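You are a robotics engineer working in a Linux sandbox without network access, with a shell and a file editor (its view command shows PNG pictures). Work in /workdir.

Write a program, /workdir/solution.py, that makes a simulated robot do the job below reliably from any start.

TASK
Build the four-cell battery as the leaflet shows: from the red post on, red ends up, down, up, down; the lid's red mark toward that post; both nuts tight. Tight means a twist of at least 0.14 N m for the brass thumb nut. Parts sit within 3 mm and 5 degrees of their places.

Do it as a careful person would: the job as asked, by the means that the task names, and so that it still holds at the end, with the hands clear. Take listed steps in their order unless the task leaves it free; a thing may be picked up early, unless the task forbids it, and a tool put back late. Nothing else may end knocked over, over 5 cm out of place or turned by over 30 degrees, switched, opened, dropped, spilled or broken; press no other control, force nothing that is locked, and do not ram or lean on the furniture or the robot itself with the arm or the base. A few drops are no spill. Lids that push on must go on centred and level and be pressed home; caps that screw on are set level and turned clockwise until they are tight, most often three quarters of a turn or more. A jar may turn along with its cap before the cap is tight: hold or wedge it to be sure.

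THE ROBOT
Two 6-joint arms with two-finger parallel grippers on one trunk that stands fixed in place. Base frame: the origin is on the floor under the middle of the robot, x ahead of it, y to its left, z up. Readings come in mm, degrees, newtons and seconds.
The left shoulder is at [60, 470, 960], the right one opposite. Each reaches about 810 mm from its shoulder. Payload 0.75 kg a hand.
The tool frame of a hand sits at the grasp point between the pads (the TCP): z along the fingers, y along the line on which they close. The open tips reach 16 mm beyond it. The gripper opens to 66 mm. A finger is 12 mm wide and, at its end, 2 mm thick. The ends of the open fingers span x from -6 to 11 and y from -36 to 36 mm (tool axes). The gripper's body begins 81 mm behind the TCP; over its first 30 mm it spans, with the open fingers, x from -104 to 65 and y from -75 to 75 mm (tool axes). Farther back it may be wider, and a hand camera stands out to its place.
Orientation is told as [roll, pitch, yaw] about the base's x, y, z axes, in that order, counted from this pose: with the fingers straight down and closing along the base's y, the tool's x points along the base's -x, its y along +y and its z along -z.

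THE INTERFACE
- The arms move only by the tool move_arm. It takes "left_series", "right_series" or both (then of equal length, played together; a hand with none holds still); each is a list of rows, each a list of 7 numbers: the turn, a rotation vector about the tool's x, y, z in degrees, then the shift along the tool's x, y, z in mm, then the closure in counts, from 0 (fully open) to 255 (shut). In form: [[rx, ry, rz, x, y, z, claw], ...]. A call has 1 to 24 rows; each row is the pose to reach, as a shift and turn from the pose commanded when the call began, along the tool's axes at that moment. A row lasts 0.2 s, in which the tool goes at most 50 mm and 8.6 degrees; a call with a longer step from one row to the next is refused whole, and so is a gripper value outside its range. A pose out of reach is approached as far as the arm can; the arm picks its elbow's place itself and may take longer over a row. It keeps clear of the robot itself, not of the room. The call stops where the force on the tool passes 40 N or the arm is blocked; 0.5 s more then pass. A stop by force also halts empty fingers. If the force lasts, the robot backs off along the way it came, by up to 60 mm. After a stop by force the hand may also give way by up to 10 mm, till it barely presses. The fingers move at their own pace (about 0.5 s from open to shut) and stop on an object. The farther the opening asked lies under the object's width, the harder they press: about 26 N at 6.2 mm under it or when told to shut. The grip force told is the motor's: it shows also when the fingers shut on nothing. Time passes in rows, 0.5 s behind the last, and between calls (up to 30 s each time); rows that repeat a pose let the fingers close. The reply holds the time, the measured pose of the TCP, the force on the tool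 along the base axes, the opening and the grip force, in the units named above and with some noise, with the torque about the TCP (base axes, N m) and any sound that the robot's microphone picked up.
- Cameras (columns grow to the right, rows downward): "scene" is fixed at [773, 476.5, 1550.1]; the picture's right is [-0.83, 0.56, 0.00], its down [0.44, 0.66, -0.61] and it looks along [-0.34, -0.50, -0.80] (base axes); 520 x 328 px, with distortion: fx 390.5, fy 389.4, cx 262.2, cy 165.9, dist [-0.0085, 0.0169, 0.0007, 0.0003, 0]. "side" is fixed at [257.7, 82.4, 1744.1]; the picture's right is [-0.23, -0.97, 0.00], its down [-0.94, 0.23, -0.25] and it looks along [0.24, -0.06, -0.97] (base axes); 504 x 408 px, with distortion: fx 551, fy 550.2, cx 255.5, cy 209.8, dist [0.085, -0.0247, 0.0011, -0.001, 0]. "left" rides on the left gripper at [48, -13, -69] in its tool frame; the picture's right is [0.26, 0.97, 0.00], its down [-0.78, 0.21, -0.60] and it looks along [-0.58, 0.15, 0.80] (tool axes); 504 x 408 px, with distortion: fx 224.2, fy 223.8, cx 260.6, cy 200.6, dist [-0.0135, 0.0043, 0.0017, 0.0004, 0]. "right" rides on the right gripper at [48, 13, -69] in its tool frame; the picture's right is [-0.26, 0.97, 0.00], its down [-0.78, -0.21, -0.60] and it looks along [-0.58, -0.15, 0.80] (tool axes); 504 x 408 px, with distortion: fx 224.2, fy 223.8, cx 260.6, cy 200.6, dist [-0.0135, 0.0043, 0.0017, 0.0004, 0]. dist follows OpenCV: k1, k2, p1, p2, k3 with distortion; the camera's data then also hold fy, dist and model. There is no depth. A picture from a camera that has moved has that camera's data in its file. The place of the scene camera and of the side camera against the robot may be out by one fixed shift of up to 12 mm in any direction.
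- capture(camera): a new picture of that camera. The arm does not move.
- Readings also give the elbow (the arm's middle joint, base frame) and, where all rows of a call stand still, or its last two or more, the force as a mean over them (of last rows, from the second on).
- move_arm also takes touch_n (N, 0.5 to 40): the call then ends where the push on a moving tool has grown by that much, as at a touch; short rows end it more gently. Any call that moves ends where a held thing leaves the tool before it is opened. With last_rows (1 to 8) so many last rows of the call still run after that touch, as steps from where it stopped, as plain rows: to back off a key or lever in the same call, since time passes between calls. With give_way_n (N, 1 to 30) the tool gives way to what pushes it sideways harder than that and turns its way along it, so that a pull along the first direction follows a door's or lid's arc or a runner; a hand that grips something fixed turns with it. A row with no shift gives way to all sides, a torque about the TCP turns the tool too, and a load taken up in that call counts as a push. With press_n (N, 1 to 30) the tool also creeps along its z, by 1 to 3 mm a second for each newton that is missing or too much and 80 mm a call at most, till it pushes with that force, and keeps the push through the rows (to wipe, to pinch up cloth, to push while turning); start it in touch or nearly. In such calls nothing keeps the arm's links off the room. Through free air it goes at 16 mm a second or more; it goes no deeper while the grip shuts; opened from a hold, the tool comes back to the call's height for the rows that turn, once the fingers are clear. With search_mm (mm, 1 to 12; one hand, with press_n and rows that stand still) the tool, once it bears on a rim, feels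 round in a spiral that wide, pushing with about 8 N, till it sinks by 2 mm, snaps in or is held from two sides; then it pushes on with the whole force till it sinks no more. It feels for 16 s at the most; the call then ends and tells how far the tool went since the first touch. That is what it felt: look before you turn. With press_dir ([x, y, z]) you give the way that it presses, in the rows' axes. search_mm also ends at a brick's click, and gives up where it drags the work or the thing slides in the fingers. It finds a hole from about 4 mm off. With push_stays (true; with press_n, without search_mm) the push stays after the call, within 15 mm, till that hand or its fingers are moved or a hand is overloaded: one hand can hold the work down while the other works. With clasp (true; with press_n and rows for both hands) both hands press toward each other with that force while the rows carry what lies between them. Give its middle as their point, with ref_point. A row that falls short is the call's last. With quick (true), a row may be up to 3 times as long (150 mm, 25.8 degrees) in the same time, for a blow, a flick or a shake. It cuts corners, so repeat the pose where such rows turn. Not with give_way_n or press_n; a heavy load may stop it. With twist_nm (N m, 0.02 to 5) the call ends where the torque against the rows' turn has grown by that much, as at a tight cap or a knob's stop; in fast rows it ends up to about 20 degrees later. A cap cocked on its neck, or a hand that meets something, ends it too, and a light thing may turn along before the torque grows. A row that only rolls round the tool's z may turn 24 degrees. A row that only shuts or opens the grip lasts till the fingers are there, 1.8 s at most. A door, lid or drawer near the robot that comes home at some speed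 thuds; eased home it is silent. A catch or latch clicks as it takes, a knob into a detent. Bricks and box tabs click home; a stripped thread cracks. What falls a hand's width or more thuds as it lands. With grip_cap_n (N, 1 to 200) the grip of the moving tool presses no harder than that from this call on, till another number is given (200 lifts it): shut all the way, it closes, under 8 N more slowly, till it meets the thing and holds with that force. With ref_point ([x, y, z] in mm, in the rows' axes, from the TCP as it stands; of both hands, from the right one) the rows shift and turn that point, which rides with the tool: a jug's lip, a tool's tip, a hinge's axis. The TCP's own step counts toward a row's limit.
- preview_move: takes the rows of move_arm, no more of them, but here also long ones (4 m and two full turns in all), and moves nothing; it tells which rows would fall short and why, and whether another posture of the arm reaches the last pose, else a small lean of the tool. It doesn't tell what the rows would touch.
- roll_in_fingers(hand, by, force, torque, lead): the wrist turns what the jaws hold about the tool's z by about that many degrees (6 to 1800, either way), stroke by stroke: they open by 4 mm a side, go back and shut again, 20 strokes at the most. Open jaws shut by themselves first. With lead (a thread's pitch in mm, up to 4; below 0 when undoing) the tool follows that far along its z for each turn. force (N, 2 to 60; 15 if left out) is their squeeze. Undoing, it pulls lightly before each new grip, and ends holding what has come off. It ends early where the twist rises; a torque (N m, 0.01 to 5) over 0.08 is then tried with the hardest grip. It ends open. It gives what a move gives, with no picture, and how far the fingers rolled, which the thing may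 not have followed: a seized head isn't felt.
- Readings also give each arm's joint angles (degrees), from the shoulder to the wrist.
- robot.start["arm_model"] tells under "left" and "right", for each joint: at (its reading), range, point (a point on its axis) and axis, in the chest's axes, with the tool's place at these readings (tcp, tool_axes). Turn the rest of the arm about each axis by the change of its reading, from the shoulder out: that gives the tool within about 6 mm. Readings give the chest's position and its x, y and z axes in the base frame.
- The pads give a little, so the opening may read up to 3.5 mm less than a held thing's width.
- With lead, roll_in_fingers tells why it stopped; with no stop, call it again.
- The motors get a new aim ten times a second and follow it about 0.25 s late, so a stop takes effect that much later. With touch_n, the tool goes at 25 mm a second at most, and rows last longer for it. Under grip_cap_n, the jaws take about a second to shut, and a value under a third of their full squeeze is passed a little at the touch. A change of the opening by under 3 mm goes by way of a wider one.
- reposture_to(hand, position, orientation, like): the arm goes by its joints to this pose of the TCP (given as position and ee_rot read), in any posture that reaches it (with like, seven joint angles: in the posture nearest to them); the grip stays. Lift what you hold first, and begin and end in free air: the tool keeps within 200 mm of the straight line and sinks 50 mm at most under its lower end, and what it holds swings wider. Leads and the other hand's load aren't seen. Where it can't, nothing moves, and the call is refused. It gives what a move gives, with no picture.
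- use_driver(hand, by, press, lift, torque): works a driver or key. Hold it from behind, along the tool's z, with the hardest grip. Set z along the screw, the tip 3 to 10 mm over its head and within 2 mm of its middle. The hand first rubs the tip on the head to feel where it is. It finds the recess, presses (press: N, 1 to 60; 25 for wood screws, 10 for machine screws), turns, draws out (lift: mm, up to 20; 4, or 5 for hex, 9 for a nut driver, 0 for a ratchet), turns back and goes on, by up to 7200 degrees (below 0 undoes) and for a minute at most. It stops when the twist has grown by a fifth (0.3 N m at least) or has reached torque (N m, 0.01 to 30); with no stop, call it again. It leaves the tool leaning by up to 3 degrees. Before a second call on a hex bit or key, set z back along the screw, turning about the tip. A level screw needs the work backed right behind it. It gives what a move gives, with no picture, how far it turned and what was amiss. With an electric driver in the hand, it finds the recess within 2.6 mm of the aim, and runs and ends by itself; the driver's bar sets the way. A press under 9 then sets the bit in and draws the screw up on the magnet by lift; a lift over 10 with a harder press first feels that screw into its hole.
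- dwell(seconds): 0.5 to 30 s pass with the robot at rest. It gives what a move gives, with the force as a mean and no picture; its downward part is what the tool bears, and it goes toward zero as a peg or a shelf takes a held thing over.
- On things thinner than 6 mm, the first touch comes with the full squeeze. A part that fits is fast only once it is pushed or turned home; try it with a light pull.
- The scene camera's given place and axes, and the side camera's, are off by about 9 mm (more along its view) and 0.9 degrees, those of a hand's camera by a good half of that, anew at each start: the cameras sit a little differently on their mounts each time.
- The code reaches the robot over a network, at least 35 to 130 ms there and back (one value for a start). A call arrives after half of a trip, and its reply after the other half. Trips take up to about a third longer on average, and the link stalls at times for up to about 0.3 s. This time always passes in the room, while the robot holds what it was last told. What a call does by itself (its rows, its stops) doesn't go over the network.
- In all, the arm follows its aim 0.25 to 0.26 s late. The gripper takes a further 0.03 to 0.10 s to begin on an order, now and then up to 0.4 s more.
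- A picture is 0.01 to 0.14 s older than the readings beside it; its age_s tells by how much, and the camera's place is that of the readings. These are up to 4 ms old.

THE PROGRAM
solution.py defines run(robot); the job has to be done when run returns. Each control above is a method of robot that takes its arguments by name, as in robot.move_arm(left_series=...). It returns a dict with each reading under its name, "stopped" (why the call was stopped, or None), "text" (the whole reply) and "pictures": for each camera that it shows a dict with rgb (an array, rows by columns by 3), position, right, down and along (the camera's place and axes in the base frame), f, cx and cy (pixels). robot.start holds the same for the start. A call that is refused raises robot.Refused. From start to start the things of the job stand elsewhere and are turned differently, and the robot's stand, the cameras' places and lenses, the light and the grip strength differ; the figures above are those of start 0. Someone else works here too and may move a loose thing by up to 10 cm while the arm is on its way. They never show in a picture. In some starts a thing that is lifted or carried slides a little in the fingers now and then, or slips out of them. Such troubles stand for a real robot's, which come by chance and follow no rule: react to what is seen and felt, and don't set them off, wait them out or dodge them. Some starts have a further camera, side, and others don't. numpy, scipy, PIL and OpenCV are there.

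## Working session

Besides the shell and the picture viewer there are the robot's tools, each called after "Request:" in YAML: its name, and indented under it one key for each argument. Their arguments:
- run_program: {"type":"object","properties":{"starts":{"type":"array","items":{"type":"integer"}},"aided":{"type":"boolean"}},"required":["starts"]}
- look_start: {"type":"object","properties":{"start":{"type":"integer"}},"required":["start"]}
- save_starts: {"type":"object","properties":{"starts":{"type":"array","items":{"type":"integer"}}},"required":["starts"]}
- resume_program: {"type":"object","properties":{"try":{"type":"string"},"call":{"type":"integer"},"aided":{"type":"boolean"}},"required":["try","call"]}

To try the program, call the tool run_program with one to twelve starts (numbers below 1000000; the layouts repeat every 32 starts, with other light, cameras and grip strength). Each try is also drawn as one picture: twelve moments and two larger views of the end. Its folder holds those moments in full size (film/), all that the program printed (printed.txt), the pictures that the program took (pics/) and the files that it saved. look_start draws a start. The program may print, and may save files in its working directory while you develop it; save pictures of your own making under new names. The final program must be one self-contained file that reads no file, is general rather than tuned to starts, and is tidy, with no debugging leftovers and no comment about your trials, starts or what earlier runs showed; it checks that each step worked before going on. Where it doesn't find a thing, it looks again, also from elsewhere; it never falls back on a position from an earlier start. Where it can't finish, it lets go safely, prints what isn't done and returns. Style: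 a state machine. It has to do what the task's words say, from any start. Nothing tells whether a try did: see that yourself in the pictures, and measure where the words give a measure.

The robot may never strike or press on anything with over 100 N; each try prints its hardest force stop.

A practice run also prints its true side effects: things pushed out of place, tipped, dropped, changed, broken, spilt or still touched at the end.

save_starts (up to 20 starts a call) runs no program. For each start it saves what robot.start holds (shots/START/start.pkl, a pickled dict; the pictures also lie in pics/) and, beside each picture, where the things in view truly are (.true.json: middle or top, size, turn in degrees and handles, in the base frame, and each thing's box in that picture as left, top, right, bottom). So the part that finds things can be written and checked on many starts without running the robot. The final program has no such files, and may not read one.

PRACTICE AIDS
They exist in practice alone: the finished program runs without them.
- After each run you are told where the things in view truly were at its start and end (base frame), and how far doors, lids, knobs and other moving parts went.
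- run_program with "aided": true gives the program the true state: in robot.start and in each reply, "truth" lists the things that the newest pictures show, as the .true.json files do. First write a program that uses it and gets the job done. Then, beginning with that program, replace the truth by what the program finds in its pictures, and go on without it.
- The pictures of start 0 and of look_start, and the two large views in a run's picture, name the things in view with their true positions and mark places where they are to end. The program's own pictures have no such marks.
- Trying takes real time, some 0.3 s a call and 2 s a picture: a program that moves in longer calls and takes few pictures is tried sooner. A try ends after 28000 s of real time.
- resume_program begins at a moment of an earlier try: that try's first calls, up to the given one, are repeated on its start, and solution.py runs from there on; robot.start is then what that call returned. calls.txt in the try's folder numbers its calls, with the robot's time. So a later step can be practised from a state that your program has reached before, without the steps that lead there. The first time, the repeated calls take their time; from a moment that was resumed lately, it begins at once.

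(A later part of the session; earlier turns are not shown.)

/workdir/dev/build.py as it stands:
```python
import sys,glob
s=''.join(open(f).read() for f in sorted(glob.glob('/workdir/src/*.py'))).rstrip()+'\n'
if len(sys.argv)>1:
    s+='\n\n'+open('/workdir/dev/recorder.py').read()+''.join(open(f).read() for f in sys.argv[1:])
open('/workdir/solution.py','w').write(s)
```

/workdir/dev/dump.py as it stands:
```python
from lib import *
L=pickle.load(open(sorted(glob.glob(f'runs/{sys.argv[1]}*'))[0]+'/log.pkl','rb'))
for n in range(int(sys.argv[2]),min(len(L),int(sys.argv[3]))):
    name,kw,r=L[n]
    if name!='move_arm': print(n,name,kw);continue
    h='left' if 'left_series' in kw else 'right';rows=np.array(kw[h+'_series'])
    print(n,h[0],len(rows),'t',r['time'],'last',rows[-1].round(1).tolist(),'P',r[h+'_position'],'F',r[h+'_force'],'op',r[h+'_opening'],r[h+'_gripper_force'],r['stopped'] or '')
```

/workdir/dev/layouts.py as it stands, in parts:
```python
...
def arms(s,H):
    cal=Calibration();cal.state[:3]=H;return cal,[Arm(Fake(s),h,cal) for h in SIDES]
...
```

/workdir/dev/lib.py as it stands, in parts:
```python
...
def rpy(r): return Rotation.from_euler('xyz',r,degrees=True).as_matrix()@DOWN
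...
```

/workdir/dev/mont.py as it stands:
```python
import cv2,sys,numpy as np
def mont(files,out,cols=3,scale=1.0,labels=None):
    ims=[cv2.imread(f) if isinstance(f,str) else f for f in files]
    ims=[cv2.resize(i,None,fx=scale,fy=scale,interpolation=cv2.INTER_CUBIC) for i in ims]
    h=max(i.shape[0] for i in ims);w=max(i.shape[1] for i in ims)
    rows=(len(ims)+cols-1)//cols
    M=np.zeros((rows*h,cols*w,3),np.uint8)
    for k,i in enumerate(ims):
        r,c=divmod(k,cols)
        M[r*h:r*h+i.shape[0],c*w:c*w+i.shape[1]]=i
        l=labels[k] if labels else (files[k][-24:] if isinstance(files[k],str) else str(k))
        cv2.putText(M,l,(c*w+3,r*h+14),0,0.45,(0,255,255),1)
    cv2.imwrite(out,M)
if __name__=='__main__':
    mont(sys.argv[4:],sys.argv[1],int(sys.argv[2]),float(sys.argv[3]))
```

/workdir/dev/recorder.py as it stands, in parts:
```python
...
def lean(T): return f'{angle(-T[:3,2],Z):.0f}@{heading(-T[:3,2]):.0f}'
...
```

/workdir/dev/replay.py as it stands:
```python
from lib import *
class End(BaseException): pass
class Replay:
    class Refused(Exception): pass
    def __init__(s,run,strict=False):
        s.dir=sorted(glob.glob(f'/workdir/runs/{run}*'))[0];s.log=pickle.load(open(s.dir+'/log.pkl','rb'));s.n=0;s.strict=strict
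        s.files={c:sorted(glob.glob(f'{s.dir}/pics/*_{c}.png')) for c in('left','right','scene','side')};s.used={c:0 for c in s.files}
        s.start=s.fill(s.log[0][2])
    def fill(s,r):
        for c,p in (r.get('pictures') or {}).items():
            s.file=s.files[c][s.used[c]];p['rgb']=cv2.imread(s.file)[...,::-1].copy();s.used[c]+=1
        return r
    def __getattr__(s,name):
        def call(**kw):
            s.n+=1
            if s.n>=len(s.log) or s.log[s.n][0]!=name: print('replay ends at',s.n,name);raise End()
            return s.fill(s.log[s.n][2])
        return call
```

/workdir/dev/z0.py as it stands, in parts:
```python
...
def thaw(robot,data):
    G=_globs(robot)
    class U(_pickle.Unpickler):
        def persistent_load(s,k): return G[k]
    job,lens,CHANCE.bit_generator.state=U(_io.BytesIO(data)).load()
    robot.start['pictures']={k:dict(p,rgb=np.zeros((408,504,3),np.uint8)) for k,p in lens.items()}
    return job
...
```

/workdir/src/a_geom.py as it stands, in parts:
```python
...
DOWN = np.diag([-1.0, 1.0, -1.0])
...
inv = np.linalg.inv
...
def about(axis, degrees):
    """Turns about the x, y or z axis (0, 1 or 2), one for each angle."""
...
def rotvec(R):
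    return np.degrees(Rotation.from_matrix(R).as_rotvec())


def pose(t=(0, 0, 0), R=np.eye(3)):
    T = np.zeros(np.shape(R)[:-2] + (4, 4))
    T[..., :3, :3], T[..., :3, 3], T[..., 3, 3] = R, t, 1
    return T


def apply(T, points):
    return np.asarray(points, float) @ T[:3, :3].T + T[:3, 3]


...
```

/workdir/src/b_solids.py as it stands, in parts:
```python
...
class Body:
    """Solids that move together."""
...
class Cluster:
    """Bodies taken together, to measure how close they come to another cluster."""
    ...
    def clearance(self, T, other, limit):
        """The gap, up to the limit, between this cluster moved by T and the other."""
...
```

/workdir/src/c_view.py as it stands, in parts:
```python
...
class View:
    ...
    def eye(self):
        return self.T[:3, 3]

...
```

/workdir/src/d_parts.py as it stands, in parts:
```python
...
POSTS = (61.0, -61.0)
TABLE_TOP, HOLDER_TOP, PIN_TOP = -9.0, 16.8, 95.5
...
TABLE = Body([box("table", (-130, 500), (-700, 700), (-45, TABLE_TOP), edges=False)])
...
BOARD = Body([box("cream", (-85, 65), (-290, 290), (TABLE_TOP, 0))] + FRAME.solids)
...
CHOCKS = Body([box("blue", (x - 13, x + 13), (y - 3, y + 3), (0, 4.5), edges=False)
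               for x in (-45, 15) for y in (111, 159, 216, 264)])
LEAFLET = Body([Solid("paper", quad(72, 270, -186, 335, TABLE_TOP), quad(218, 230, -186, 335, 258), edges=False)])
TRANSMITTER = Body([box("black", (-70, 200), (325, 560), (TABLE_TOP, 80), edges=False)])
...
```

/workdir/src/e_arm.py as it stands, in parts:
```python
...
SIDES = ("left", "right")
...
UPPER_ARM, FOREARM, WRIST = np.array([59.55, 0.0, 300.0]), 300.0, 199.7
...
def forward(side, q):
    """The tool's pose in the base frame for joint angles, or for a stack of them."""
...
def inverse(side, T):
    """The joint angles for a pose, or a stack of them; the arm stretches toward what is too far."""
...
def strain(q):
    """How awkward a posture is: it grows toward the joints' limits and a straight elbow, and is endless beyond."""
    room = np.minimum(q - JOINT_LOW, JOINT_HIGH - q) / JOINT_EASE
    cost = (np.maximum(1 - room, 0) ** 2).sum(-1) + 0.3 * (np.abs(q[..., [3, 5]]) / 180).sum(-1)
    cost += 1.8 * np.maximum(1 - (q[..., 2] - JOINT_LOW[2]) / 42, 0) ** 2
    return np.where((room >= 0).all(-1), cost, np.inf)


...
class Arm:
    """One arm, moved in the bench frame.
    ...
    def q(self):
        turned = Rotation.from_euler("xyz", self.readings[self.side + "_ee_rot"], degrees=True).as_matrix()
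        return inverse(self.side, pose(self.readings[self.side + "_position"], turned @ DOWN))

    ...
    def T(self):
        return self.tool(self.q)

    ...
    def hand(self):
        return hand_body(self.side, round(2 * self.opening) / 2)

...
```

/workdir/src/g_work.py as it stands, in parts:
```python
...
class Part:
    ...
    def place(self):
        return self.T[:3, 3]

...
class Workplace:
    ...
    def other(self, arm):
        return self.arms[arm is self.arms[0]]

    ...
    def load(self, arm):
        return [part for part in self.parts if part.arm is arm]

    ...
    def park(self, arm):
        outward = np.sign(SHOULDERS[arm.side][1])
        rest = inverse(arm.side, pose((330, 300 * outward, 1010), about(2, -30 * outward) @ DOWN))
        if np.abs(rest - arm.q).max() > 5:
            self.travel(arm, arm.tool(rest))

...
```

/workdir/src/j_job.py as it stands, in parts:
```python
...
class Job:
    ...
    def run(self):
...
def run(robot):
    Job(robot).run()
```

```bash
cd /workdir/runs; for s in 0 3 8 11 12 16 20 21 22 28 30 31; do echo "== $s: $(grep -a '!!' 031_start$s/out.txt | sed 's/^!!c\([0-9]*\) \(.*\)/\2|\1/' | cut -c1-90 | awk -F'|' '{if($1!=p){printf "%s[c%s] %s", (n>1?" x" n "; ":"; "),$2,$1;n=1;p=$1}else n++} END{print " x" n}' | cut -c1-520)"; done
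```

```text
== 0: ; [c] screw_down: the right arm was stopped: stopped in row 5 (right hand): the held thing left  x1
== 3: ; [c78] take: the left arm is held up x13
== 8: ; [c25] n[-96 219 0]t0y42m1.39 survey: the left arm did not get where it should x2; [c31] recover: the left arm did not get where it should; [c32] n[-96 219 0]t0y42m1.39 survey: the left arm did not get where it should; [c33] recover: the left arm did not get where it should; [c35] n[-96 219 0]t0y42m1.39 survey: the left arm did not get where it should; [c37] recover: the left arm did not get where it should x7; [c44] clear: the left arm did not get where it should x1
== 11: ; [c107] set_in: the left arm is held up x1
== 12: ; [c136] take: the left arm is held up; [c169] set_in: the left arm is held up; [c255] set_in: the cell 2 is not seen in its seat; [c317] set_in: the left arm is held up x2; [c387] regrasp: there is no place to lay the cell down x8
== 16: ; [c141] set_in: the left arm is held up; [c] screw_down: the left arm was stopped: stopped in row 4 (left hand): the held thing left th x2; [c] screw_down: the right arm was stopped: stopped in row 4 (right hand): the held thing left  x4; [c] screw_down: the right arm was stopped: stopped in row 5 (right hand): the held thing left  x1
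== 20: ; [c323] take: the right arm is held up; [c330] recover: the right arm did not get where it should x12; [c342] clear: the right arm did not get where it should x1
== 21: ; [c107] take: the left arm is held up x3; [c234] set_in: the cell 2 is not seen in its seat; [c241] -> c[-0 10 43]t179y77m1.80 inspect: the cell is not where it was seen; [c294] set_in: the left arm is held up; [c320] carry: the left arm has no free way; [c357] set_in: the left arm is held up; [c484] set_in: the cell 3 is not seen in its seat; [c] (cpu 33) l[-86 -261 -9]t5y-175m1.66 s[-23 -270 4]t0y1m1.66 n[52 -282 9]t0y-29m1.70 n[-114 ; [c] (cpu 32) l[-86 -261 -9]t5y-175m1.66 s[-23 -270 4]t0y1m1.66 n[52 -282 9]t0
== 22: ; [c91] set_in: the left arm is held up; [c191] set_in: the left arm did not get where it should; [c193] recover: the left arm did not get where it should x12; [c204] give_up: there is no place to lay the cell down; [c205] clear: the left arm did not get where it should x1
== 28: ; [c276] take: the left arm did not get where it should; [c278] recover: the left arm did not get where it should x12; [c290] clear: the left arm did not get where it should x1
== 30: ; [c296] -> l[-1 -0 68]t0y-0m1.59 inspect: the right arm did not get where it should; [c299] recover: the right arm did not get where it should x5; [c314] -> l[-1 -0 68]t0y-0m1.59 inspect: the right arm did not get where it should; [c316] recover: the right arm did not get where it should; [c318] -> l[-1 -0 68]t0y-0m1.59 inspect: the right arm did not get where it should; [c325] recover: the right arm did not get where it should x3; [c340] take: the right arm is held up x1
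== 31: ; [c] carry: the right arm was stopped: stopped in row 1 (right hand): the held thing left the t; [c] set_in: the right arm was stopped: stopped in row 12 (right hand): the held thing left the; [c438] set_in: the lid is not in the hand as it should be; [c447] -> l[19 -2 119]t1y0m1.72 inspect: the lid is not where it was seen; [c466] n[-119 144 -3]t9y74m1.52 n[-98 182 0]t0y-124m1.11 survey: no loose lid is to be seen; [c496] n[-98 184 0]t0y-86m1.58 n[-119 144 -3]t9y74m1.52 survey: no loose lid is to be seen x3; [c56
```

```bash
cd /workdir/dev; cat > j3.py <<'E'
"""j3.py RUN a b: replay, show believed aim vs readings per call"""
from replay import *
import lib,builtins;pr=builtins.print
lib.print=lambda *a,**k:None
a,b=int(sys.argv[2]),int(sys.argv[3])
s0=Arm.send
def send(self,aims,**o):
    q0=self.q
    try: s0(self,aims,**o)
    finally:
        if R.n>=a: pr(R.n,self.side[0],len(aims),'q',self.q.round(0),'dq',(self.q-q0).round(1),'aim-q',(self.aim-self.q).round(1),'trim',self.trim.mean(0).round(1),R.log[R.n][2]['stopped'] or '')
Arm.send=send
R=Replay(sys.argv[1]);R.log=R.log[:b+1]
try: Job(R).run()
except End: pass
E
export OMP_NUM_THREADS=1; python3 j3.py 031_start8 15 34 > /tmp/a.txt & python3 j3.py 031_start3 69 84 | cut -c1-230; wait; cut -c1-230 /tmp/a.txt; cat ../runs/031_start8/calls.txt | sed -n 24,28p | cut -c1-300
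```

```text
70 l 9 q [-50.  64.  36.  15.  91.  40.] dq [ 0.5 -2.6  9.2  0.5 -7.1 -0.9] aim-q [ 0.1 -1.6  2.1 -0.1 -1.1 -0. ] trim [-0.1 -0.4 -0.2  0.1 -0.1 -0.2] 
71 l 5 q [-50.  64.  37.  15.  90.  41.] dq [ 0.  -0.4  1.3  0.  -0.7  0.4] aim-q [ 0.1 -1.1  1.2 -0.2 -0.6 -0.1] trim [-0.  -0.4  0.   0.  -0.3 -0.1] 
72 l 4 q [-50.  63.  38.  15.  90.  40.] dq [ 0.1 -0.   0.8 -0.1 -0.2 -0.3] aim-q [-0.  -1.   0.7 -0.1 -0.3 -0. ] trim [-0.  -0.3  0.3  0.  -0.2 -0.1] 
74 l 8 q [-50.  63.  40.  15.  87.  40.] dq [ 0.1 -0.4  2.5 -0.1 -3.1 -0. ] aim-q [ 0.4 -0.2  1.7  0.2 -0.9 -0.3] trim [-0.  -0.3  0.3  0.  -0.2 -0.1] 
75 l 6 q [-50.  63.  41.  15.  86.  40.] dq [ 0.  -0.1  0.2  0.2 -0.4 -0. ] aim-q [ 0.4  0.3  2.   0.  -0.7 -0.3] trim [ 0.   0.1  0.7  0.1 -0.2 -0.1] 
76 l 6 q [-50.  63.  41.  15.  86.  40.] dq [ 0.  -0.1  0.1 -0.  -0.1 -0.1] aim-q [ 0.5  0.7  2.3 -0.1 -0.6 -0.2] trim [ 0.1  0.5  1.   0.1 -0.2 -0.2] 
77 l 6 q [-50.  63.  41.  15.  86.  40.] dq [-0.  -0.2  0.4  0.  -0.2 -0.4] aim-q [ 0.5  1.3  2.1 -0.1 -0.4  0.2] trim [ 0.1  0.9  1.2  0.1 -0.2 -0.2] 
78 l 6 q [-50.  63.  41.  15.  86.  40.] dq [ 0.1 -0.1  0.2 -0.   0.2  0. ] aim-q [ 0.5  1.6  2.  -0.  -0.2  0.3] trim [ 0.1  1.2  1.3  0.1 -0.1 -0.2] 
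79 l 10 q [-50.  63.  39.  15.  90.  40.] dq [-0.4  0.1 -2.2 -0.   3.9  0.7] aim-q [-0.1 -0.7  0.6 -0.1 -0.4 -0.1] trim [ 0.2  1.4  1.4  0.2 -0.2 -0.1] 
80 l 10 q [-51.  63.  34.  15.  95.  41.] dq [-0.3  0.3 -4.8 -0.1  4.7  0.8] aim-q [-0.2 -0.8  1.2 -0.  -0.6 -0.1] trim [ 0.1  0.9  0.9  0.1 -0.2 -0.1] 
81 l 14 q [-32.  -7. 109.  -0.  79.  -2.] dq [ 18.9 -69.8  74.6 -15.2 -15.9 -43.3] aim-q [-0.1  0.4  0.2 -0.  -0.2 -0.2] trim [ 0.1  0.7  1.   0.1 -0.1 -0.1] 
82 l 2 q [-32.  -7. 109.  -0.  79.  -2.] dq [ 0.1  0.   0.1 -0.  -0.   0.1] aim-q [-0.2  0.4  0.1 -0.  -0.2 -0.2] trim [0.  0.7 0.1 0.  0.1 0.1] 
83 l 13 q [-61.  41.  81.  44.  62. -21.] dq [-29.5  47.5 -27.9  44.2 -17.3 -19.1] aim-q [-0.  -0.7 -0.1  0.2 -0.6 -0.3] trim [0.  0.7 0.1 0.  0.1 0.1] 
replay ends at 85 move_arm
15 r 11 q [33. 26. 70. 14. 77. 40.] dq [  1.6  32.8 -37.9  13.7  -2.3  38.4] aim-q [ 0.2 -0.4  0.1 -0.2 -0.3  0.2] trim [ 0.1  0.3 -0.3 -0.2  0.3  0. ] 
17 r 2 q [33. 26. 70. 14. 77. 40.] dq [ 0.  -0.   0.   0.1 -0.  -0. ] aim-q [ 0.1 -0.3  0.  -0.3 -0.3  0.2] trim [ 0.   0.3 -0.  -0.2  0.2  0. ] 
18 r 8 q [40. 42. 60.  3. 72. 35.] dq [  6.5  16.5 -10.1 -11.5  -4.5  -4.7] aim-q [-0.  -0.9  0.6 -0.3 -0.7 -0.2] trim [ 0.   0.3 -0.  -0.2  0.2  0. ] 
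20 r 2 q [40. 42. 60.  3. 72. 35.] dq [ 0.  -0.   0.  -0.1 -0.5  0. ] aim-q [-0.  -0.8  0.6 -0.2 -0.2 -0.2] trim [-0.   0.1  0.2 -0.2  0.1  0. ] 
21 r 11 q [ 33.  48.  58.  19.  69. -17.] dq [ -6.8   6.3  -1.9  15.8  -2.3 -52.5] aim-q [-0.2 -0.5  0.3 -0.1 -0.  -0.4] trim [-0.   0.1  0.2 -0.2  0.1  0. ] 
23 r 15 q [ 32.  -7. 108.  -0.  79.   2.] dq [ -0.9 -55.   49.7 -18.7  10.   19. ] aim-q [ 0.2 -0.1 -0.  -0.3  0.3  0.4] trim [-0.   0.1  0.1 -0.2  0.2 -0.1] 
25 l 21 q [-70.  25. 125. 104.  44.  42.] dq [-37.9  31.8  17.1 104.6 -35.6  43.8] aim-q [-0.6  4.  -0.   4.4  0.6 -3.4] trim [-0.   0.2 -0.2  0.6  0.2 -0.1] 
27 l 17 q [-31.  -8. 106.  -1.  82.  -3.] dq [  39.3  -32.6  -18.7 -104.8   38.4  -44.3] aim-q [-1.6  1.5  0.9  1.2 -2.7 -0. ] trim [-0.2  0.9 -0.2  1.   0.2 -0.3] 
29 l 18 q [-77.  23. 118.  79.  54.  70.] dq [-46.5  30.7  12.   79.4 -28.4  72.3] aim-q [-2.3  3.8  1.   6.1 -1.6 -1.3] trim [-0.5  1.4  0.5  1.  -0.5  0.3] 
31 l 17 q [-27. -10. 112.  -3.  79.  -2.] dq [ 49.8 -33.4  -6.2 -81.5  25.1 -72.3] aim-q [-5.5  4.8 -4.   3.9 -0.5  0.4] trim [-0.9  1.5  0.6  1.5 -1.2  0.1] 
32 l 12 q [ -5.  16. 110. -55.  61. -40.] dq [ 22.1  26.7  -2.2 -51.8 -18.1 -37.8] aim-q [-5.8  3.7 -7.4  5.  -0.  -2.6] trim [-1.2  1.5 -0.   1.5 -1.   0.7] 
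33 l 13 q [-28. -10. 111.  -2.  80.  -2.] dq [-22.7 -26.8   0.8  52.2  18.9  38.3] aim-q [-6.   4.9 -4.1  4.  -0.5  0.3] trim [-1.5  1.5 -0.6  1.5 -0.1  0.5] 
replay ends at 35 move_arm
24 82.8 s move_arm
25 84.2 s move_arm
26 90.1 s move_arm
27 92.5 s move_arm
28 99.7 s move_armTraceback (most recent call last):
  File "/workdir/dev/j3.py", line 9, in send
    try: s0(self,aims,**o)
         ~~^^^^^^^^^^^^^^^
  File "/workdir/src/e_arm.py", line 188, in send
    self.readings.update(self.robot.move_arm(**{self.side + "_series": series}, **options))
                         ~~~~~~~~~~~~~~~~~~~^^^^^^^^^^^^^^^^^^^^^^^^^^^^^^^^^^^^^^^^^^^^^^
  File "/workdir/dev/replay.py", line 16, in call
    if s.n>=len(s.log) or s.log[s.n][0]!=name: print('replay ends at',s.n,name);raise End()
                                                                                ^^^^^^^^^^^
replay.End

During handling of the above exception, another exception occurred:

Traceback (most recent call last):
  File "/workdir/dev/j3.py", line 14, in <module>
    try: Job(R).run()
         ~~~~~~~~~~^^
  File "/workdir/src/j_job.py", line 26, in run
    state = state()
  File "/workdir/src/j_job.py", line 124, in survey
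    if work.watch(arm, points, 195, 55, aside):
       ~~~~~~~~~~^^^^^^^^^^^^^^^^^^^^^^^^^^^^^
  File "/workdir/src/g_work.py", line 241, in watch
    self.travel(arm, tool)
    ~~~~~~~~~~~^^^^^^^^^^^
  File "/workdir/src/g_work.py", line 75, in travel
    arm.follow(paced(arm, way, 40.0 if self.load(arm) else 55.0) or way[-1:])
    ~~~~~~~~~~^^^^^^^^^^^^^^^^^^^^^^^^^^^^^^^^^^^^^^^^^^^^^^^^^^^^^^^^^^^^^^^
  File "/workdir/src/e_arm.py", line 220, in follow
    self.send(aims + ([aims[-1]] * 2 + [eased] if free else [aims[-1]]), **options)
    ~~~~~~~~~^^^^^^^^^^^^^^^^^^^^^^^^^^^^^^^^^^^^^^^^^^^^^^^^^^^^^^^^^^^^^^^^^^^^^^
  File "/workdir/dev/j3.py", line 11, in send
    if R.n>=a: pr(R.n,self.side[0],len(aims),'q',self.q.round(0),'dq',(self.q-q0).round(1),'aim-q',(self.aim-self.q).round(1),'trim',self.trim.mean(0).round(1),R.log[R.n][2]['stopped'] or '')
                                                                                                                                                                ~~~~~^^^^^
IndexError: list index out of range
Traceback (most recent call last):
  File "/workdir/dev/j3.py", line 9, in send
    try: s0(self,aims,**o)
         ~~^^^^^^^^^^^^^^^
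  File "/workdir/src/e_arm.py", line 188, in send
    self.readings.update(self.robot.move_arm(**{self.side + "_series": series}, **options))
                         ~~~~~~~~~~~~~~~~~~~^^^^^^^^^^^^^^^^^^^^^^^^^^^^^^^^^^^^^^^^^^^^^^
  File "/workdir/dev/replay.py", line 16, in call
    if s.n>=len(s.log) or s.log[s.n][0]!=name: print('replay ends at',s.n,name);raise End()
                                                                                ^^^^^^^^^^^
replay.End

During handling of the above exception, another exception occurred:

Traceback (most recent call last):
  File "/workdir/dev/j3.py", line 14, in <module>
    try: Job(R).run()
         ~~~~~~~~~~^^
  File "/workdir/src/j_job.py", line 26, in run
    state = state()
  File "/workdir/src/j_job.py", line 161, in take
    pick(work, start[0], part, start[1])
    ~~~~^^^^^^^^^^^^^^^^^^^^^^^^^^^^^^^^
  File "/workdir/src/i_hands.py", line 29, in pick
    approach(work, arm, part, inv(part.T) @ tool)
    ~~~~~~~~^^^^^^^^^^^^^^^^^^^^^^^^^^^^^^^^^^^^^
  File "/workdir/src/i_hands.py", line 18, in approach
    arm.open_to(part.kind.width + gap)
    ~~~~~~~~~~~^^^^^^^^^^^^^^^^^^^^^^^
  File "/workdir/src/e_arm.py", line 248, in open_to
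    self.send([self.aim] * 2, **options)
    ~~~~~~~~~^^^^^^^^^^^^^^^^^^^^^^^^^^^
  File "/workdir/dev/j3.py", line 11, in send
    if R.n>=a: pr(R.n,self.side[0],len(aims),'q',self.q.round(0),'dq',(self.q-q0).round(1),'aim-q',(self.aim-self.q).round(1),'trim',self.trim.mean(0).round(1),R.log[R.n][2]['stopped'] or '')
                                                                                                                                                                ~~~~~^^^^^
IndexError: list index out of range
```

```bash
cd /workdir; python3 - <<'E'
import pickle
L=pickle.load(open('runs/031_start8/log.pkl','rb'))
for n in (25,27):
    print({k:v for k,v in L[n][2].items() if k not in('truth','pictures')})
E
grep -rah -i -E "short|reach" runs/00*/printed.txt runs/01*/printed.txt | cut -c1-420 | sort | uniq | awk 'NR%6==1' | head -8
```

```text
{'stopped': None, 'time': 84.2, 'left_position': [334.7, 109.9, 839.7], 'left_ee_rot': [-10.0, 56.8, 151.1], 'left_force': [-0.5, -1.8, 2.0], 'left_wrist_torque': [-0.04, -0.11, 0.12], 'left_opening': 65.9, 'left_gripper_force': 0.0, 'left_joint angles': [69.9, 25.0, 0.0, 124.9, -104.1, 43.9, -41.8], 'left_elbow': [122.0, 300.0, 1207.0], 'left hand out of reach, approached as far as the arm can': "row 4 (row 4: the arm would meet the robot's body; short by 6.0 mm and 2.0 degrees)", 'right_position': [329.1, -301.7, 1008.1], 'right_ee_rot': [-0.1, 0.2, 30.2], 'right_force': [2.2, 1.5, 0.5], 'right_wrist_torque': [0.01, 0.0, 0.0], 'right_opening': 65.9, 'right_gripper_force': 0.0, 'right_joint angles': [32.1, -6.8, 0.0, 107.8, -0.1, 79.3, 1.8], 'right_elbow': [79.9, -457.0, 1264.9], "left joints allow a turn about the tool's z of": [130.0, 0.0], 'chest position': [0.1, -0.2, 960.0], 'chest axes': [[1.0, 0.0, 0.0], [0.0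, 1.0, 0.0], [0.0, 0.0, 1.0]]}
{'stopped': None, 'time': 92.5, 'left_position': [328.1, 308.7, 1020.6], 'left_ee_rot': [-0.6, 0.9, -28.0], 'left_force': [-0.5, 0.6, 0.0], 'left_wrist_torque': [0.14, 0.08, -0.03], 'left_opening': 65.9, 'left_gripper_force': 0.0, 'left_joint angles': [30.6, -7.5, 0.0, 106.2, 0.6, 82.3, 2.5], 'left_elbow': [77.1, 460.0, 1265.0], 'right_position': [328.9, -301.8, 1008.2], 'right_ee_rot': [-0.1, 0.2, 30.2], 'right_force': [2.0, 0.9, -0.4], 'right_wrist_torque': [0.01, 0.01, 0.0], 'right_opening': 65.9, 'right_gripper_force': 0.0, 'right_joint angles': [32.1, -6.9, 0.0, 107.8, 0.0, 79.3, 1.8], 'right_elbow': [80.2, -458.3, 1264.8], "left joints allow a turn about the tool's z of": [170.0, -170.0], 'chest position': [0.1, -0.2, 960.0], 'chest axes': [[1.0, 0.0, 0.0], [0.0, 1.0, 0.0], [0.0, 0.0, 1.0]]}
right hand would fall short: row 1 (row 1: joint 2 at its end (1 is at the shoulder); short by 131.0 mm and 0.0 degrees; no clear posture reaches the last pose from here)
```

```bash
cd /workdir/dev; cat > k1.py <<'E'
from lib import *
import collections
def Q(r,h): return inverse(h,pose(r[h+'_position'],rpy(r[h+'_ee_rot'])))
for f in sorted(glob.glob(f'/workdir/runs/{sys.argv[1]}*/log.pkl')):
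    L=pickle.load(open(f,'rb'));c=0
    for n,(name,kw,r) in enumerate(L):
        for k,v in r.items():
            if ' ' in k and not any(a in k for a in('joint angles','chest','allow a turn')):
                c+=1
                if c<4: h=k.split()[0];print(f.split('/')[3][4:],n,k[:22],len(kw.get(h+'_series',[])),str(v)[:170],Q(r,h).round(0) if h in SIDES else '',np.round(r.get(h+'_position',0)))
    if c: print('   total',c)
E
python3 k1.py 031
```

```text
start0 6 left_mean force 0 [-0.55, -0.17, -0.32]  0
start0 6 right_mean force 0 [2.21, 1.3, 0.73]  0
start0 9 left_mean force 0 [-0.99, 0.33, -0.49]  0
   total 438
start11 6 left_mean force 0 [-0.54, 0.56, -0.56]  0
start11 6 right_mean force 0 [0.64, 0.86, 0.51]  0
start11 9 left_mean force 0 [4.03, -1.91, 0.06]  0
   total 395
start12 6 left_mean force 0 [-5.84, 2.78, -1.95]  0
start12 6 right_mean force 0 [1.59, 1.51, 0.7]  0
start12 9 left_mean force 0 [-3.88, 1.13, -0.85]  0
   total 82
start16 6 left_mean force 0 [5.97, -3.65, 0.22]  0
start16 6 right_mean force 0 [1.3, 0.8, 0.68]  0
start16 9 left_mean force 0 [3.59, -1.05, -0.82]  0
   total 464
start20 8 left_mean force 0 [-2.48, 2.25, -1.3]  0
start20 8 right_mean force 0 [0.98, 1.21, 0.76]  0
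start20 11 left_mean force 0 [2.1, -1.47, -0.62]  0
   total 103
start21 6 left_mean force 0 [-0.93, 0.21, -0.88]  0
start21 6 right_mean force 0 [0.0, -0.23, -0.3]  0
start21 9 left_mean force 0 [4.88, -1.64, -0.62]  0
   total 102
start22 6 left_mean force 0 [0.09, -0.09, -0.6]  0
start22 6 right_mean force 0 [0.81, 0.33, 0.46]  0
start22 9 left_mean force 0 [-0.52, 0.15, -1.39]  0
   total 47
start28 6 left_mean force 0 [-2.2, 1.77, -1.35]  0
start28 6 right_mean force 0 [0.8, 0.8, 0.94]  0
start28 9 left_mean force 0 [-1.85, 0.76, -1.15]  0
   total 69
start3 6 left_mean force 0 [0.57, -0.4, 0.2]  0
start3 6 right_mean force 0 [1.49, 1.07, 0.71]  0
start3 9 left_mean force 0 [-4.08, 2.25, -0.67]  0
   total 66
start30 6 left_mean force 0 [-1.59, 1.31, -1.29]  0
start30 6 right_mean force 0 [1.58, 1.22, 0.81]  0
start30 9 left_mean force 0 [4.2, -2.71, -0.31]  0
   total 99
start31 4 left_mean force 0 [-6.77, 6.49, -0.28]  0
start31 4 right_mean force 0 [-0.34, -0.15, -0.2]  0
start31 7 left_mean force 0 [-0.41, 0.8, -0.26]  0
   total 124
start8 6 left_mean force 0 [-1.03, 1.3, -0.98]  0
start8 6 right_mean force 0 [-0.36, -0.39, 0.06]  0
start8 9 left_mean force 0 [2.55, -1.5, 0.46]  0
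   total 11
```

```bash
cd /workdir/dev; sed -i "s/'allow a turn'/'allow a turn','mean force'/; s/c<4/c<3/" k1.py; python3 k1.py 031 | cut -c1-260
```

```text
start0 513 stopped in row 7 (left 0 the torque grew by the amount asked; the commanded pose is now the measured one  0
start0 524 stopped in row 2 (left 0 the torque grew by the amount asked; the commanded pose is now the measured one  0
   total 12
start11 495 stopped in row 11 (lef 0 the torque grew by the amount asked; the commanded pose is now the measured one  0
start11 510 stopped in row 3 (left 0 the torque grew by the amount asked; the commanded pose is now the measured one  0
   total 13
start16 429 stopped in row 4 (left 0 the held thing left the tool; the commanded pose is now the measured one  0
start16 480 stopped in row 4 (left 0 the held thing left the tool; the commanded pose is now the measured one  0
   total 22
start20 316 the right wrist leant  0   0
start20 317 right hand out of reac 4 row 1 (row 1: the arm would meet the robot's body; short by 13.0 mm and 0.0 degrees) [ 73.  43. 106. -85.  66. -30.] [ 357. -113.  802.]
   total 17
start22 191 left hand out of reach 16 row 8 (row 8: the arm would meet the robot's body; short by 13.0 mm and 4.0 degrees) [-81.  38.  97.  94.  66.  45.] [322.  -4. 902.]
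   total 1
start28 275 left hand out of reach 24 row 14 (row 14: the arm would meet the robot's body; short by 7.0 mm and 6.0 degrees) [-74.  24. 119.  75.  63.  27.] [326. 157. 867.]
   total 1
start30 296 right hand out of reac 13 row 3 (row 3: the arm would meet the robot's body; short by 8.0 mm and 0.0 degrees) [ 81.  40.  95. -71.  61.  13.] [301. -24. 828.]
start30 297 right hand out of reac 12 row 4 (row 4: the arm would meet the robot's body; short by 13.0 mm and 5.0 degrees) [ 84.  57.  62. -66.  89.  -2.] [297.  17. 858.]
   total 11
start31 158 stopped in row 1 (righ 0 the held thing left the tool; the commanded pose is now the measured one  0
start31 408 stopped in row 12 (rig 0 the held thing left the tool; the commanded pose is now the measured one  0
   total 2
start8 25 left hand out of reach 10 row 4 (row 4: the arm would meet the robot's body; short by 6.0 mm and 2.0 degrees) [-70.  25. 125. 104.  44.  42.] [335. 110. 840.]
start8 29 left hand out of reach 11 row 7 (row 7: the arm would meet the robot's body; short by 5.0 mm and 2.0 degrees) [-77.  23. 118.  79.  54.  70.] [305. 106. 867.]
   total 3
```

```bash
cd /workdir; head -22 runs/031_start3/out.txt | cut -c1-330; python3 dev/dump.py 031_start3/../031_start3 66 80 2>&1 | cut -c1-200 | tail -15; python3 - <<'E'
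import pickle
L=pickle.load(open('runs/031_start20/log.pkl','rb'))
print([(k,v) for k,v in L[316][2].items() if 'leant' in k])
E
```

```text
#find_bench c0 t0  
#calibrate c3 t6  L5:0.82 L8:0.86 L12:0.74 R16:0.58 R19:0.79 R22:0.86 (cpu 32) 
#survey c23 t76  L26:0.81 R31:0.86 c[15 135 10]t90y-90m1.72 l[24 -184 -1]t2y-0m1.69 c[16 240 10]t90y-89m1.68 s[-45 -184 4]t0y-0m1.65 c[-45 240 10]t90y-89m1.64 c[-44 135 10]t90y-90m1.50 n[43 45 9]t0y14m1.74 n[-96 -138 0]t0y-131m1.27 
#inspect c31 t112 cell 1 R33:0.74 R35:0.71 -> n[42 44 9]t0y150m1.74 
#take c35 t139  pick right 15@-82 q37 R39:0.54 f1.00/1.8mm0d R42:0.51 f0.68/0.4mm0d R51:0.52 f0.67/1.4mm0d 
#carry c51 t189  
#regrasp c51 t189  R55:0.70 f0.48/1.2mm1d 
#inspect c62 t220 cell 1 L66:0.55 -> c[15 134 10]t90y-90m1.75 
#take c66 t238  pick left 17@-116 q37 L69:0.65 f0.76/1.3mm1d L73:0.70 f0.68/0.5mm0d 
!!c78 take: the left arm is held up

#recover c78 t285  
#inspect c81 t294 cell 1 L84:0.57 -> c[17 134 10]t90y-89m1.75 
#take c84 t305  pick left 17@-115 q38 L87:0.71 f0.80/2.5mm1d L93:0.71 f0.68/0.4mm0d 
!!c98 take: the left arm is held up

#recover c98 t356  
#inspect c101 t365 cell 1 L104:0.74 -> c[15 133 10]t90y-90m1.75 
#take c104 t376  pick left 17@-116 q40 L107:0.64 f0.73/1.7mm1d L113:0.70 f0.69/0.3mm0d 
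!!c118 take: the left arm is held up

66 capture {'camera': 'left'}
67 l 2 t 264.7 last [-0.0, -0.0, -0.0, 0.0, 0.0, 0.0, 128.0] P [441.7, 118.2, 846.1] F [0.2, -0.4, -0.9] op 33.1 0.1 
68 l 16 t 268.9 last [-3.9, 34.1, 39.0, -37.0, -21.4, 39.3, 128.0] P [453.0, 67.8, 818.1] F [-3.5, 5.4, -0.1] op 33.1 0.1 
69 capture {'camera': 'left'}
70 l 9 t 271.6 last [-0.6, 0.2, 0.3, 2.9, 0.6, 24.6, 128.0] P [455.1, 76.1, 797.4] F [1.5, -2.3, -1.2] op 33.1 0.0 
71 l 5 t 273.3 last [0.2, 0.0, 0.4, 0.2, -0.8, 1.8, 128.0] P [454.5, 77.6, 795.6] F [4.8, -3.7, -0.8] op 33.1 0.0 
72 l 4 t 274.7 last [0.3, 0.3, -0.1, 0.7, -1.4, 2.5, 128.0] P [453.4, 80.2, 792.0] F [6.5, -7.6, -0.4] op 33.1 0.1 
73 capture {'camera': 'left'}
74 l 8 t 277.4 last [0.1, 0.2, 0.3, 0.4, -0.7, 22.8, 128.0] P [454.4, 80.5, 782.6] F [1.9, -5.1, 9.1] op 33.1 0.1 
75 l 6 t 279.2 last [0.5, 0.7, 0.1, 1.2, -2.1, 7.1, 128.0] P [455.4, 80.8, 782.1] F [1.3, -3.9, 12.5] op 33.1 0.0 
76 l 6 t 281.0 last [0.6, 0.5, 0.1, 0.8, -2.4, 5.8, 128.0] P [455.2, 81.0, 782.0] F [3.2, -6.1, 14.7] op 33.1 0.2 
77 l 6 t 282.9 last [0.4, 0.5, 0.1, 0.7, -1.6, 5.0, 128.0] P [454.7, 81.5, 781.9] F [3.2, -5.4, 17.5] op 33.1 0.1 
78 l 6 t 284.7 last [0.5, 0.5, 0.2, 1.2, -1.4, 3.1, 128.0] P [454.3, 82.7, 782.0] F [1.3, -4.6, 17.7] op 33.1 0.0 
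79 l 10 t 287.6 last [-1.5, -1.5, -0.3, -0.9, 1.9, -42.1, 128.0] P [449.2, 82.8, 793.7] F [-3.8, 4.9, -0.2] op 33.1 0.0 
[('the right wrist leant on something, up to 12 N', '')]
```

```bash
cd /workdir/dev; cat > rp.py <<'E'
"""replay helpers from checkpoints"""
from replay import *
import lib,builtins;pr=builtins.print
for f in ('recorder','z0'): exec(open(f'/workdir/dev/{f}.py').read(),lib.__dict__)
def at(run,n,quiet=True,back=0):
    """job as it is when call n has returned (runs on until the next call)"""
    R=Replay(run);C=pickle.load(open(R.dir+'/cps.pkl','rb'));ks=sorted(k for k in C if k<n-back)
    if quiet: lib.print=lambda *a,**k:None
    if ks:
        k=ks[-1]
        for e in R.log[1:k+1]:
            for c in (e[2].get('pictures') or {}): R.used[c]+=1
        R.n=k;job=lib.thaw(R,C[k][1]);st=getattr(job,C[k][0])
    else: job=Job(R);st=job.find_bench
    R.log=R.log[:n+1];fb=Job.find_bench
    def once(self): Job.find_bench=fb;return st
    Job.find_bench=once
    return R,job
def until(run,n):
    R,job=at(run,n)
    try: job.run()
    except End: pass
    return R,job
def names(W):
    N={id(b):n for n,b in dict(table=TABLE,board=BOARD,chocks=CHOCKS,leaflet=LEAFLET,tx=TRANSMITTER,holder=W.holder).items()}
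    return N
def closest(W,arm,k=4):
    out=[];mine=[('hand',arm.hand().at(arm.T))]+[('held',p.body) for p in W.load(arm)]
    obs=[(n,b) for n,b in dict(table=TABLE,board=BOARD,chocks=CHOCKS,leaflet=LEAFLET,tx=TRANSMITTER,holder=W.holder,other=W.other(arm).hand().at(W.other(arm).T)).items()]+[(p.kind.name+str(p.place.round()),p.body) for p in W.parts if p.arm is not arm]
    for n,b in mine:
        for i,s in enumerate(b.solids):
            A=Cluster([Body([s]).at(b.T)])
            for m,o in obs:
                if A.clearance(np.eye(4),Cluster([o]),15)<15:
                    for j,t in enumerate(o.solids): out.append((round(float(A.clearance(np.eye(4),Cluster([Body([t]).at(o.T)]),15)),1),f'{n}{i}',f'{m}:{j}'))
    return sorted(out)[:k]
E
sed -i "s/print('replay ends at',s.n,name);raise End()/raise End()/" replay.py
cat > k2.py <<'E'
from rp import *
for a in sys.argv[1:]:
    run,n=a.split(':');n=int(n);R,job=until(run,n);W=job.work;kw=R.log[n][1];arm=W.arms['right_series' in kw];r=R.log[n][2]
    pr(a,arm.side,'n',R.n,'tcp',arm.T[:3,3].round(),lib.lean(arm.T),'q',arm.q.round(),'aim-q',(arm.aim-arm.q).round(1),'F',r[arm.side+'_force'],'M',r[arm.side+'_wrist_torque'],'\n    ',closest(W,arm))
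E
git -C /workdir status >/dev/null 2>&1; export OMP_NUM_THREADS=1; python3 k2.py 031_start3/../031_start3:78 2>&1 | tail -3
```

```text
031_start3/../031_start3:78 left n 79 tcp [ 13. 114.  32.] 17@-119 q [-50.  63.  41.  15.  86.  40.] aim-q [ 0.5  1.6  2.  -0.  -0.2  0.3] F [1.3, -4.6, 17.7] M [-0.8, 0.26, 0.04] 
     [(4.0, 'hand1', 'cell[ 14. 135.  11.]:0'), (4.0, 'hand1', 'cell[ 14. 135.  11.]:1'), (4.8, 'hand6', 'holder:5'), (8.0, 'hand0', 'cell[ 14. 135.  11.]:0')]
```

```bash
cd /workdir/dev; sed -i "s#glob.glob(f'/workdir/runs/{run}\*'))\[0\]#glob.glob(f'/workdir/runs/{run}') or glob.glob(f'/workdir/runs/{run}*'))[0]#" replay.py; sed -i "s#glob.glob(f'runs/{sys.argv\[1\]}\*')#glob.glob(f'runs/{sys.argv[1]}') or glob.glob(f'runs/{sys.argv[1]}*')#" dump.py; cat >> k2.py <<'E'
    pr('     pins in tool',[apply(inv(arm.T),(0,y,PIN_TOP)).round() .tolist() for y in POSTS],'op',arm.opening,'F tool',(arm.T[:3,:3].T@r[arm.side+'_force']).round())
E
export OMP_NUM_THREADS=1; python3 k2.py 031_start3:78 031_start3:98 031_start11:107 031_start12:136 031_start12:169 031_start12:317 031_start16:141 > /tmp/a.txt 2>&1 & python3 k2.py 031_start20:316 031_start20:323 031_start21:107 031_start21:294 031_start21:357 031_start22:91 031_start30:340 2>&1; wait; cat /tmp/a.txt
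```

```text
031_start20:316 right n 317 tcp [-142.    0.   44.] 68@178 q [ 73.  43. 107. -85.  66. -30.] aim-q [ 0.7  1.1  0.1  0.4 -0.4  0.2] F [-0.7, -4.1, 4.5] M [-0.06, -0.09, 0.01] 
     []
     pins in tool [[102.0, -62.0, 110.0], [100.0, 60.0, 114.0]] op 33.9 F tool [ 4.  4. -2.]
031_start20:323 right n 324 tcp [-121.   -4.   26.] 67@177 q [ 70.  46. 104. -87.  65. -32.] aim-q [ 1.8  2.9 -1.3 -2.2 -0.4  5.8] F [0.7, -1.3, 4.9] M [0.0, 0.11, 0.06] 
     [(12.6, 'hand1', 'nut[-94.  -2.   2.]:0'), (13.4, 'hand0', 'nut[-94.  -2.   2.]:0'), (15.0, 'hand0', 'nut[-94.  -2.   2.]:1'), (15.0, 'hand1', 'nut[-94.  -2.   2.]:1')]
     pins in tool [[115.0, -61.0, 82.0], [106.0, 61.0, 88.0]] op 33.9 F tool [ 5.  2. -1.]
031_start21:107 left n 108 tcp [-43. 159.  21.] 30@92 q [-24.  43.  87. -43.  44. -88.] aim-q [-1.1  0.6  0.8  0.9 -0.6  0.2] F [-0.6, 2.1, 10.8] M [-0.08, 0.13, 0.1] 
     [(2.3, 'hand0', 'cell[-46. 138.   9.]:0'), (3.5, 'hand0', 'chocks:1'), (4.9, 'hand7', 'tx:0'), (5.7, 'hand1', 'chocks:1')]
     pins in tool [[123.0, -40.0, -15.0], [229.0, -37.0, 46.0]] op 32.8 F tool [  4.   1. -10.]
031_start21:294 left n 295 tcp [ 6. 25. 92.] 82@91 q [ -26.   62.   63. -101.   64.  125.] aim-q [-0.7  1.9  2.2  2.6 -0.8  0.4] F [3.6, 1.3, 20.9] M [0.0, 0.04, 0.06] 
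     [(4.6, 'hand1', 'cell[-0. 36. 40.]:1'), (5.7, 'held0', 'cell[-0. 36. 40.]:1'), (6.0, 'held0', 'cell[-0. 36. 40.]:0'), (6.0, 'held1', 'cell[-0. 36. 40.]:0')]
     pins in tool [[2.0, -6.0, -37.0], [-15.0, -7.0, 84.0]] op 19.8 F tool [-21.   4.  -4.]
031_start21:357 left n 358 tcp [-16.  -2.  90.] 44@96 q [-35.  52.  59. -48.  47.  74.] aim-q [ 3.4  0.1  0.   0.5 -0.7  2.7] F [-8.3, -0.1, 5.2] M [0.08, 0.49, 0.12] 
     [(9.1, 'held1', 'holder:0'), (9.6, 'hand2', 'holder:5'), (11.0, 'hand4', 'holder:5'), (11.2, 'hand0', 'cell[-0. 36. 40.]:1')]
     pins in tool [[40.0, 23.0, -46.0], [-47.0, 9.0, 38.0]] op 19.8 F tool [-3. -8. -4.]
031_start22:91 left n 92 tcp [ 3. 18. 83.] 74@90 q [ -35.   45.   95. -105.   53.  140.] aim-q [-0.1  1.2  1.7  0.7 -0.7 -0.3] F [5.0, -3.8, 10.7] M [0.02, -0.13, -0.14] 
     [(-0.4, 'hand1', 'cell[-0. 37. 40.]:1'), (5.1, 'held0', 'cell[-0. 37. 40.]:1'), (5.3, 'held0', 'cell[-0. 37. 40.]:0'), (5.4, 'held1', 'cell[-0. 37. 40.]:0')]
     pins in tool [[0.0, -3.0, -45.0], [-33.0, -3.0, 72.0]] op 20.0 F tool [-11.   5.   1.]
031_start30:340 right n 341 tcp [-106.   37.   21.] 21@-158 q [ 57.  39.  90. -22.  36.  49.] aim-q [ 2.6 -3.8 -0.3  3.3  3.6 -0.4] F [1.9, 1.5, -1.2] M [0.06, 0.05, 0.05] 
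     [(-0.9, 'hand0', 'nut[-107.   44.    0.]:0'), (6.9, 'hand1', 'board:0'), (7.1, 'hand0', 'nut[-107.   44.    0.]:1'), (11.8, 'hand0', 'table:0')]
     pins in tool [[-126.0, -19.0, -32.0], [-81.0, -132.0, -48.0]] op 33.8 F tool [-2.  1.  2.]
031_start3:78 left n 79 tcp [ 13. 114.  32.] 17@-119 q [-50.  63.  41.  15.  86.  40.] aim-q [ 0.5  1.6  2.  -0.  -0.2  0.3] F [1.3, -4.6, 17.7] M [-0.8, 0.26, 0.04] 
     [(4.0, 'hand1', 'cell[ 14. 135.  11.]:0'), (4.0, 'hand1', 'cell[ 14. 135.  11.]:1'), (4.8, 'hand6', 'holder:5'), (8.0, 'hand0', 'cell[ 14. 135.  11.]:0')]
     pins in tool [[-35.0, -4.0, -76.0], [-153.0, -4.0, -107.0]] op 33.1 F tool [ -0.   4. -18.]
031_start3:98 left n 99 tcp [ 15. 115.  31.] 17@-119 q [-50.  63.  41.  15.  87.  41.] aim-q [ 0.3  1.5  2.8  0.  -0.9 -0.5] F [2.6, -7.0, 20.5] M [-1.04, 0.27, -0.04] 
     [(2.6, 'hand1', 'cell[ 14. 135.  11.]:0'), (2.6, 'hand1', 'cell[ 14. 135.  11.]:1'), (4.2, 'hand6', 'holder:5'), (7.8, 'hand1', 'chocks:4')]
     pins in tool [[-35.0, -5.0, -77.0], [-153.0, -4.0, -108.0]] op 33.1 F tool [ -2.   6. -21.]
031_start11:107 left n 108 tcp [ 2. 22. 80.] 60@90 q [-34.  62.  49. -66.  52. -83.] aim-q [ 0.3 -0.3  1.   0.4 -0.4 -0.4] F [7.5, -5.5, 5.4] M [0.07, -0.03, -0.14] 
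     [(0.2, 'hand0', 'cell[-0. 37. 40.]:1'), (4.4, 'hand1', 'cell[-0. 37. 40.]:1'), (7.0, 'held0', 'cell[-0. 37. 40.]:1'), (7.2, 'held0', 'cell[-0. 37. 40.]:0')]
     pins in tool [[-6.0, 2.0, -41.0], [55.0, 1.0, 65.0]] op 19.9 F tool [ 7. -8.  2.]
031_start12:136 left n 137 tcp [-43. 157.  21.] 29@91 q [-26.  43.  86. -38.  44. -87.] aim-q [-0.7  0.4  1.4  0.6 -0.2  1. ] F [6.1, -2.5, 7.0] M [-0.09, 0.17, 0.05] 
     [(1.7, 'hand0', 'cell[-47. 137.   8.]:0'), (4.1, 'hand0', 'chocks:1'), (5.5, 'hand1', 'chocks:1'), (6.3, 'hand0', 'board:0')]
     pins in tool [[120.0, -42.0, -18.0], [227.0, -40.0, 41.0]] op 32.0 F tool [ 6. -6. -5.]
031_start12:169 left n 170 tcp [ 1. 21. 85.] 60@90 q [-30.  57.  60. -70.  53. -75.] aim-q [ 0.6  1.4  2.2  1.8 -0.3 -0.7] F [6.9, -6.0, 14.5] M [-0.01, -0.11, -0.15] 
     [(4.2, 'hand0', 'cell[ 0. 37. 40.]:1'), (4.8, 'hand1', 'cell[ 0. 37. 40.]:1'), (8.2, 'held0', 'cell[ 0. 37. 40.]:1'), (8.5, 'held0', 'cell[ 0. 37. 40.]:0')]
     pins in tool [[-11.0, 1.0, -40.0], [51.0, 0.0, 65.0]] op 19.9 F tool [15. -7. -2.]
031_start12:317 left n 318 tcp [ 12.  26. 108.] 78@92 q [-27.  59.  63. -93.  61. 127.] aim-q [-0.8  3.3  2.3  2.9 -0.7 -3.4] F [5.3, -3.4, 26.2] M [1.03, -0.51, -0.16] 
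     [(0.6, 'hand1', 'holder:5'), (3.8, 'hand3', 'holder:5'), (5.6, 'hand3', 'holder:3'), (6.4, 'hand1', 'holder:3')]
     pins in tool [[18.0, -13.0, -32.0], [-8.0, -14.0, 87.0]] op 20.3 F tool [-26.   8.  -2.]
031_start16:141 left n 142 tcp [ 2. 21. 79.] 60@90 q [-29.  55.  64. -74.  51. -71.] aim-q [-0.2  0.4  0.5  1.2 -0.3 -1.1] F [0.6, -1.2, 6.6] M [0.08, -0.2, 0.16] 
     [(0.1, 'hand0', 'cell[-1. 37. 40.]:1'), (4.7, 'hand1', 'cell[-1. 37. 40.]:1'), (6.0, 'held0', 'cell[-1. 37. 40.]:1'), (6.2, 'held0', 'cell[-1. 37. 40.]:0')]
     pins in tool [[-6.0, 2.0, -43.0], [56.0, 1.0, 63.0]] op 19.8 F tool [ 6. -1. -2.]
```

```bash
cd /workdir; cat > dev/w1.py <<'E'
def main(robot):
    W=Workplace(robot)
    for a in W.arms: W.park(a)
    rng=np.random.default_rng(1);D=[]
    for a in W.arms:
        n=0
        while n<(330 if a.side=='left' else 90):
            R=about(2,rng.uniform(0,360))@about(1,rng.uniform(0,100))@about(2,rng.uniform(0,360))@DOWN
            y,z=rng.uniform(-350,350),rng.uniform(765,1000)
            Ts=np.array([pose((x,y,z),R) for x in np.arange(470,180,-12.5)]);q=inverse(a.side,Ts);ok=np.isfinite(strain(q))
            w=(Ts@(0,0,-WRIST,1))[:,:3]
            if not ok.any(): continue
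            i=np.argmax(ok);j=i+np.argmin(np.r_[ok[i:],False])
            if j-i<4 or w[j-1,0]>270 or np.abs(np.diff(q[i:j],axis=0)).max()>20: continue
            st=inv(forward(a.side,a.aim))@Ts[i:j]
            try: r=robot.robot.preview_move(**{a.side+'_series':[[*map(float,rotvec(T[:3,:3])),*map(float,T[:3,3]),0] for T in st]})
            except robot.Refused as e: r=dict(text='REFUSED '+str(e))
            D.append((a.side,q[i:j],r['text'],{k:v for k,v in r.items() if 'short' in k or 'reach' in k}));n+=1
    _pickle.dump(D,open('D.pkl','wb'))
E
python3 dev/build.py dev/w1.py
```

```text
(no output)
```

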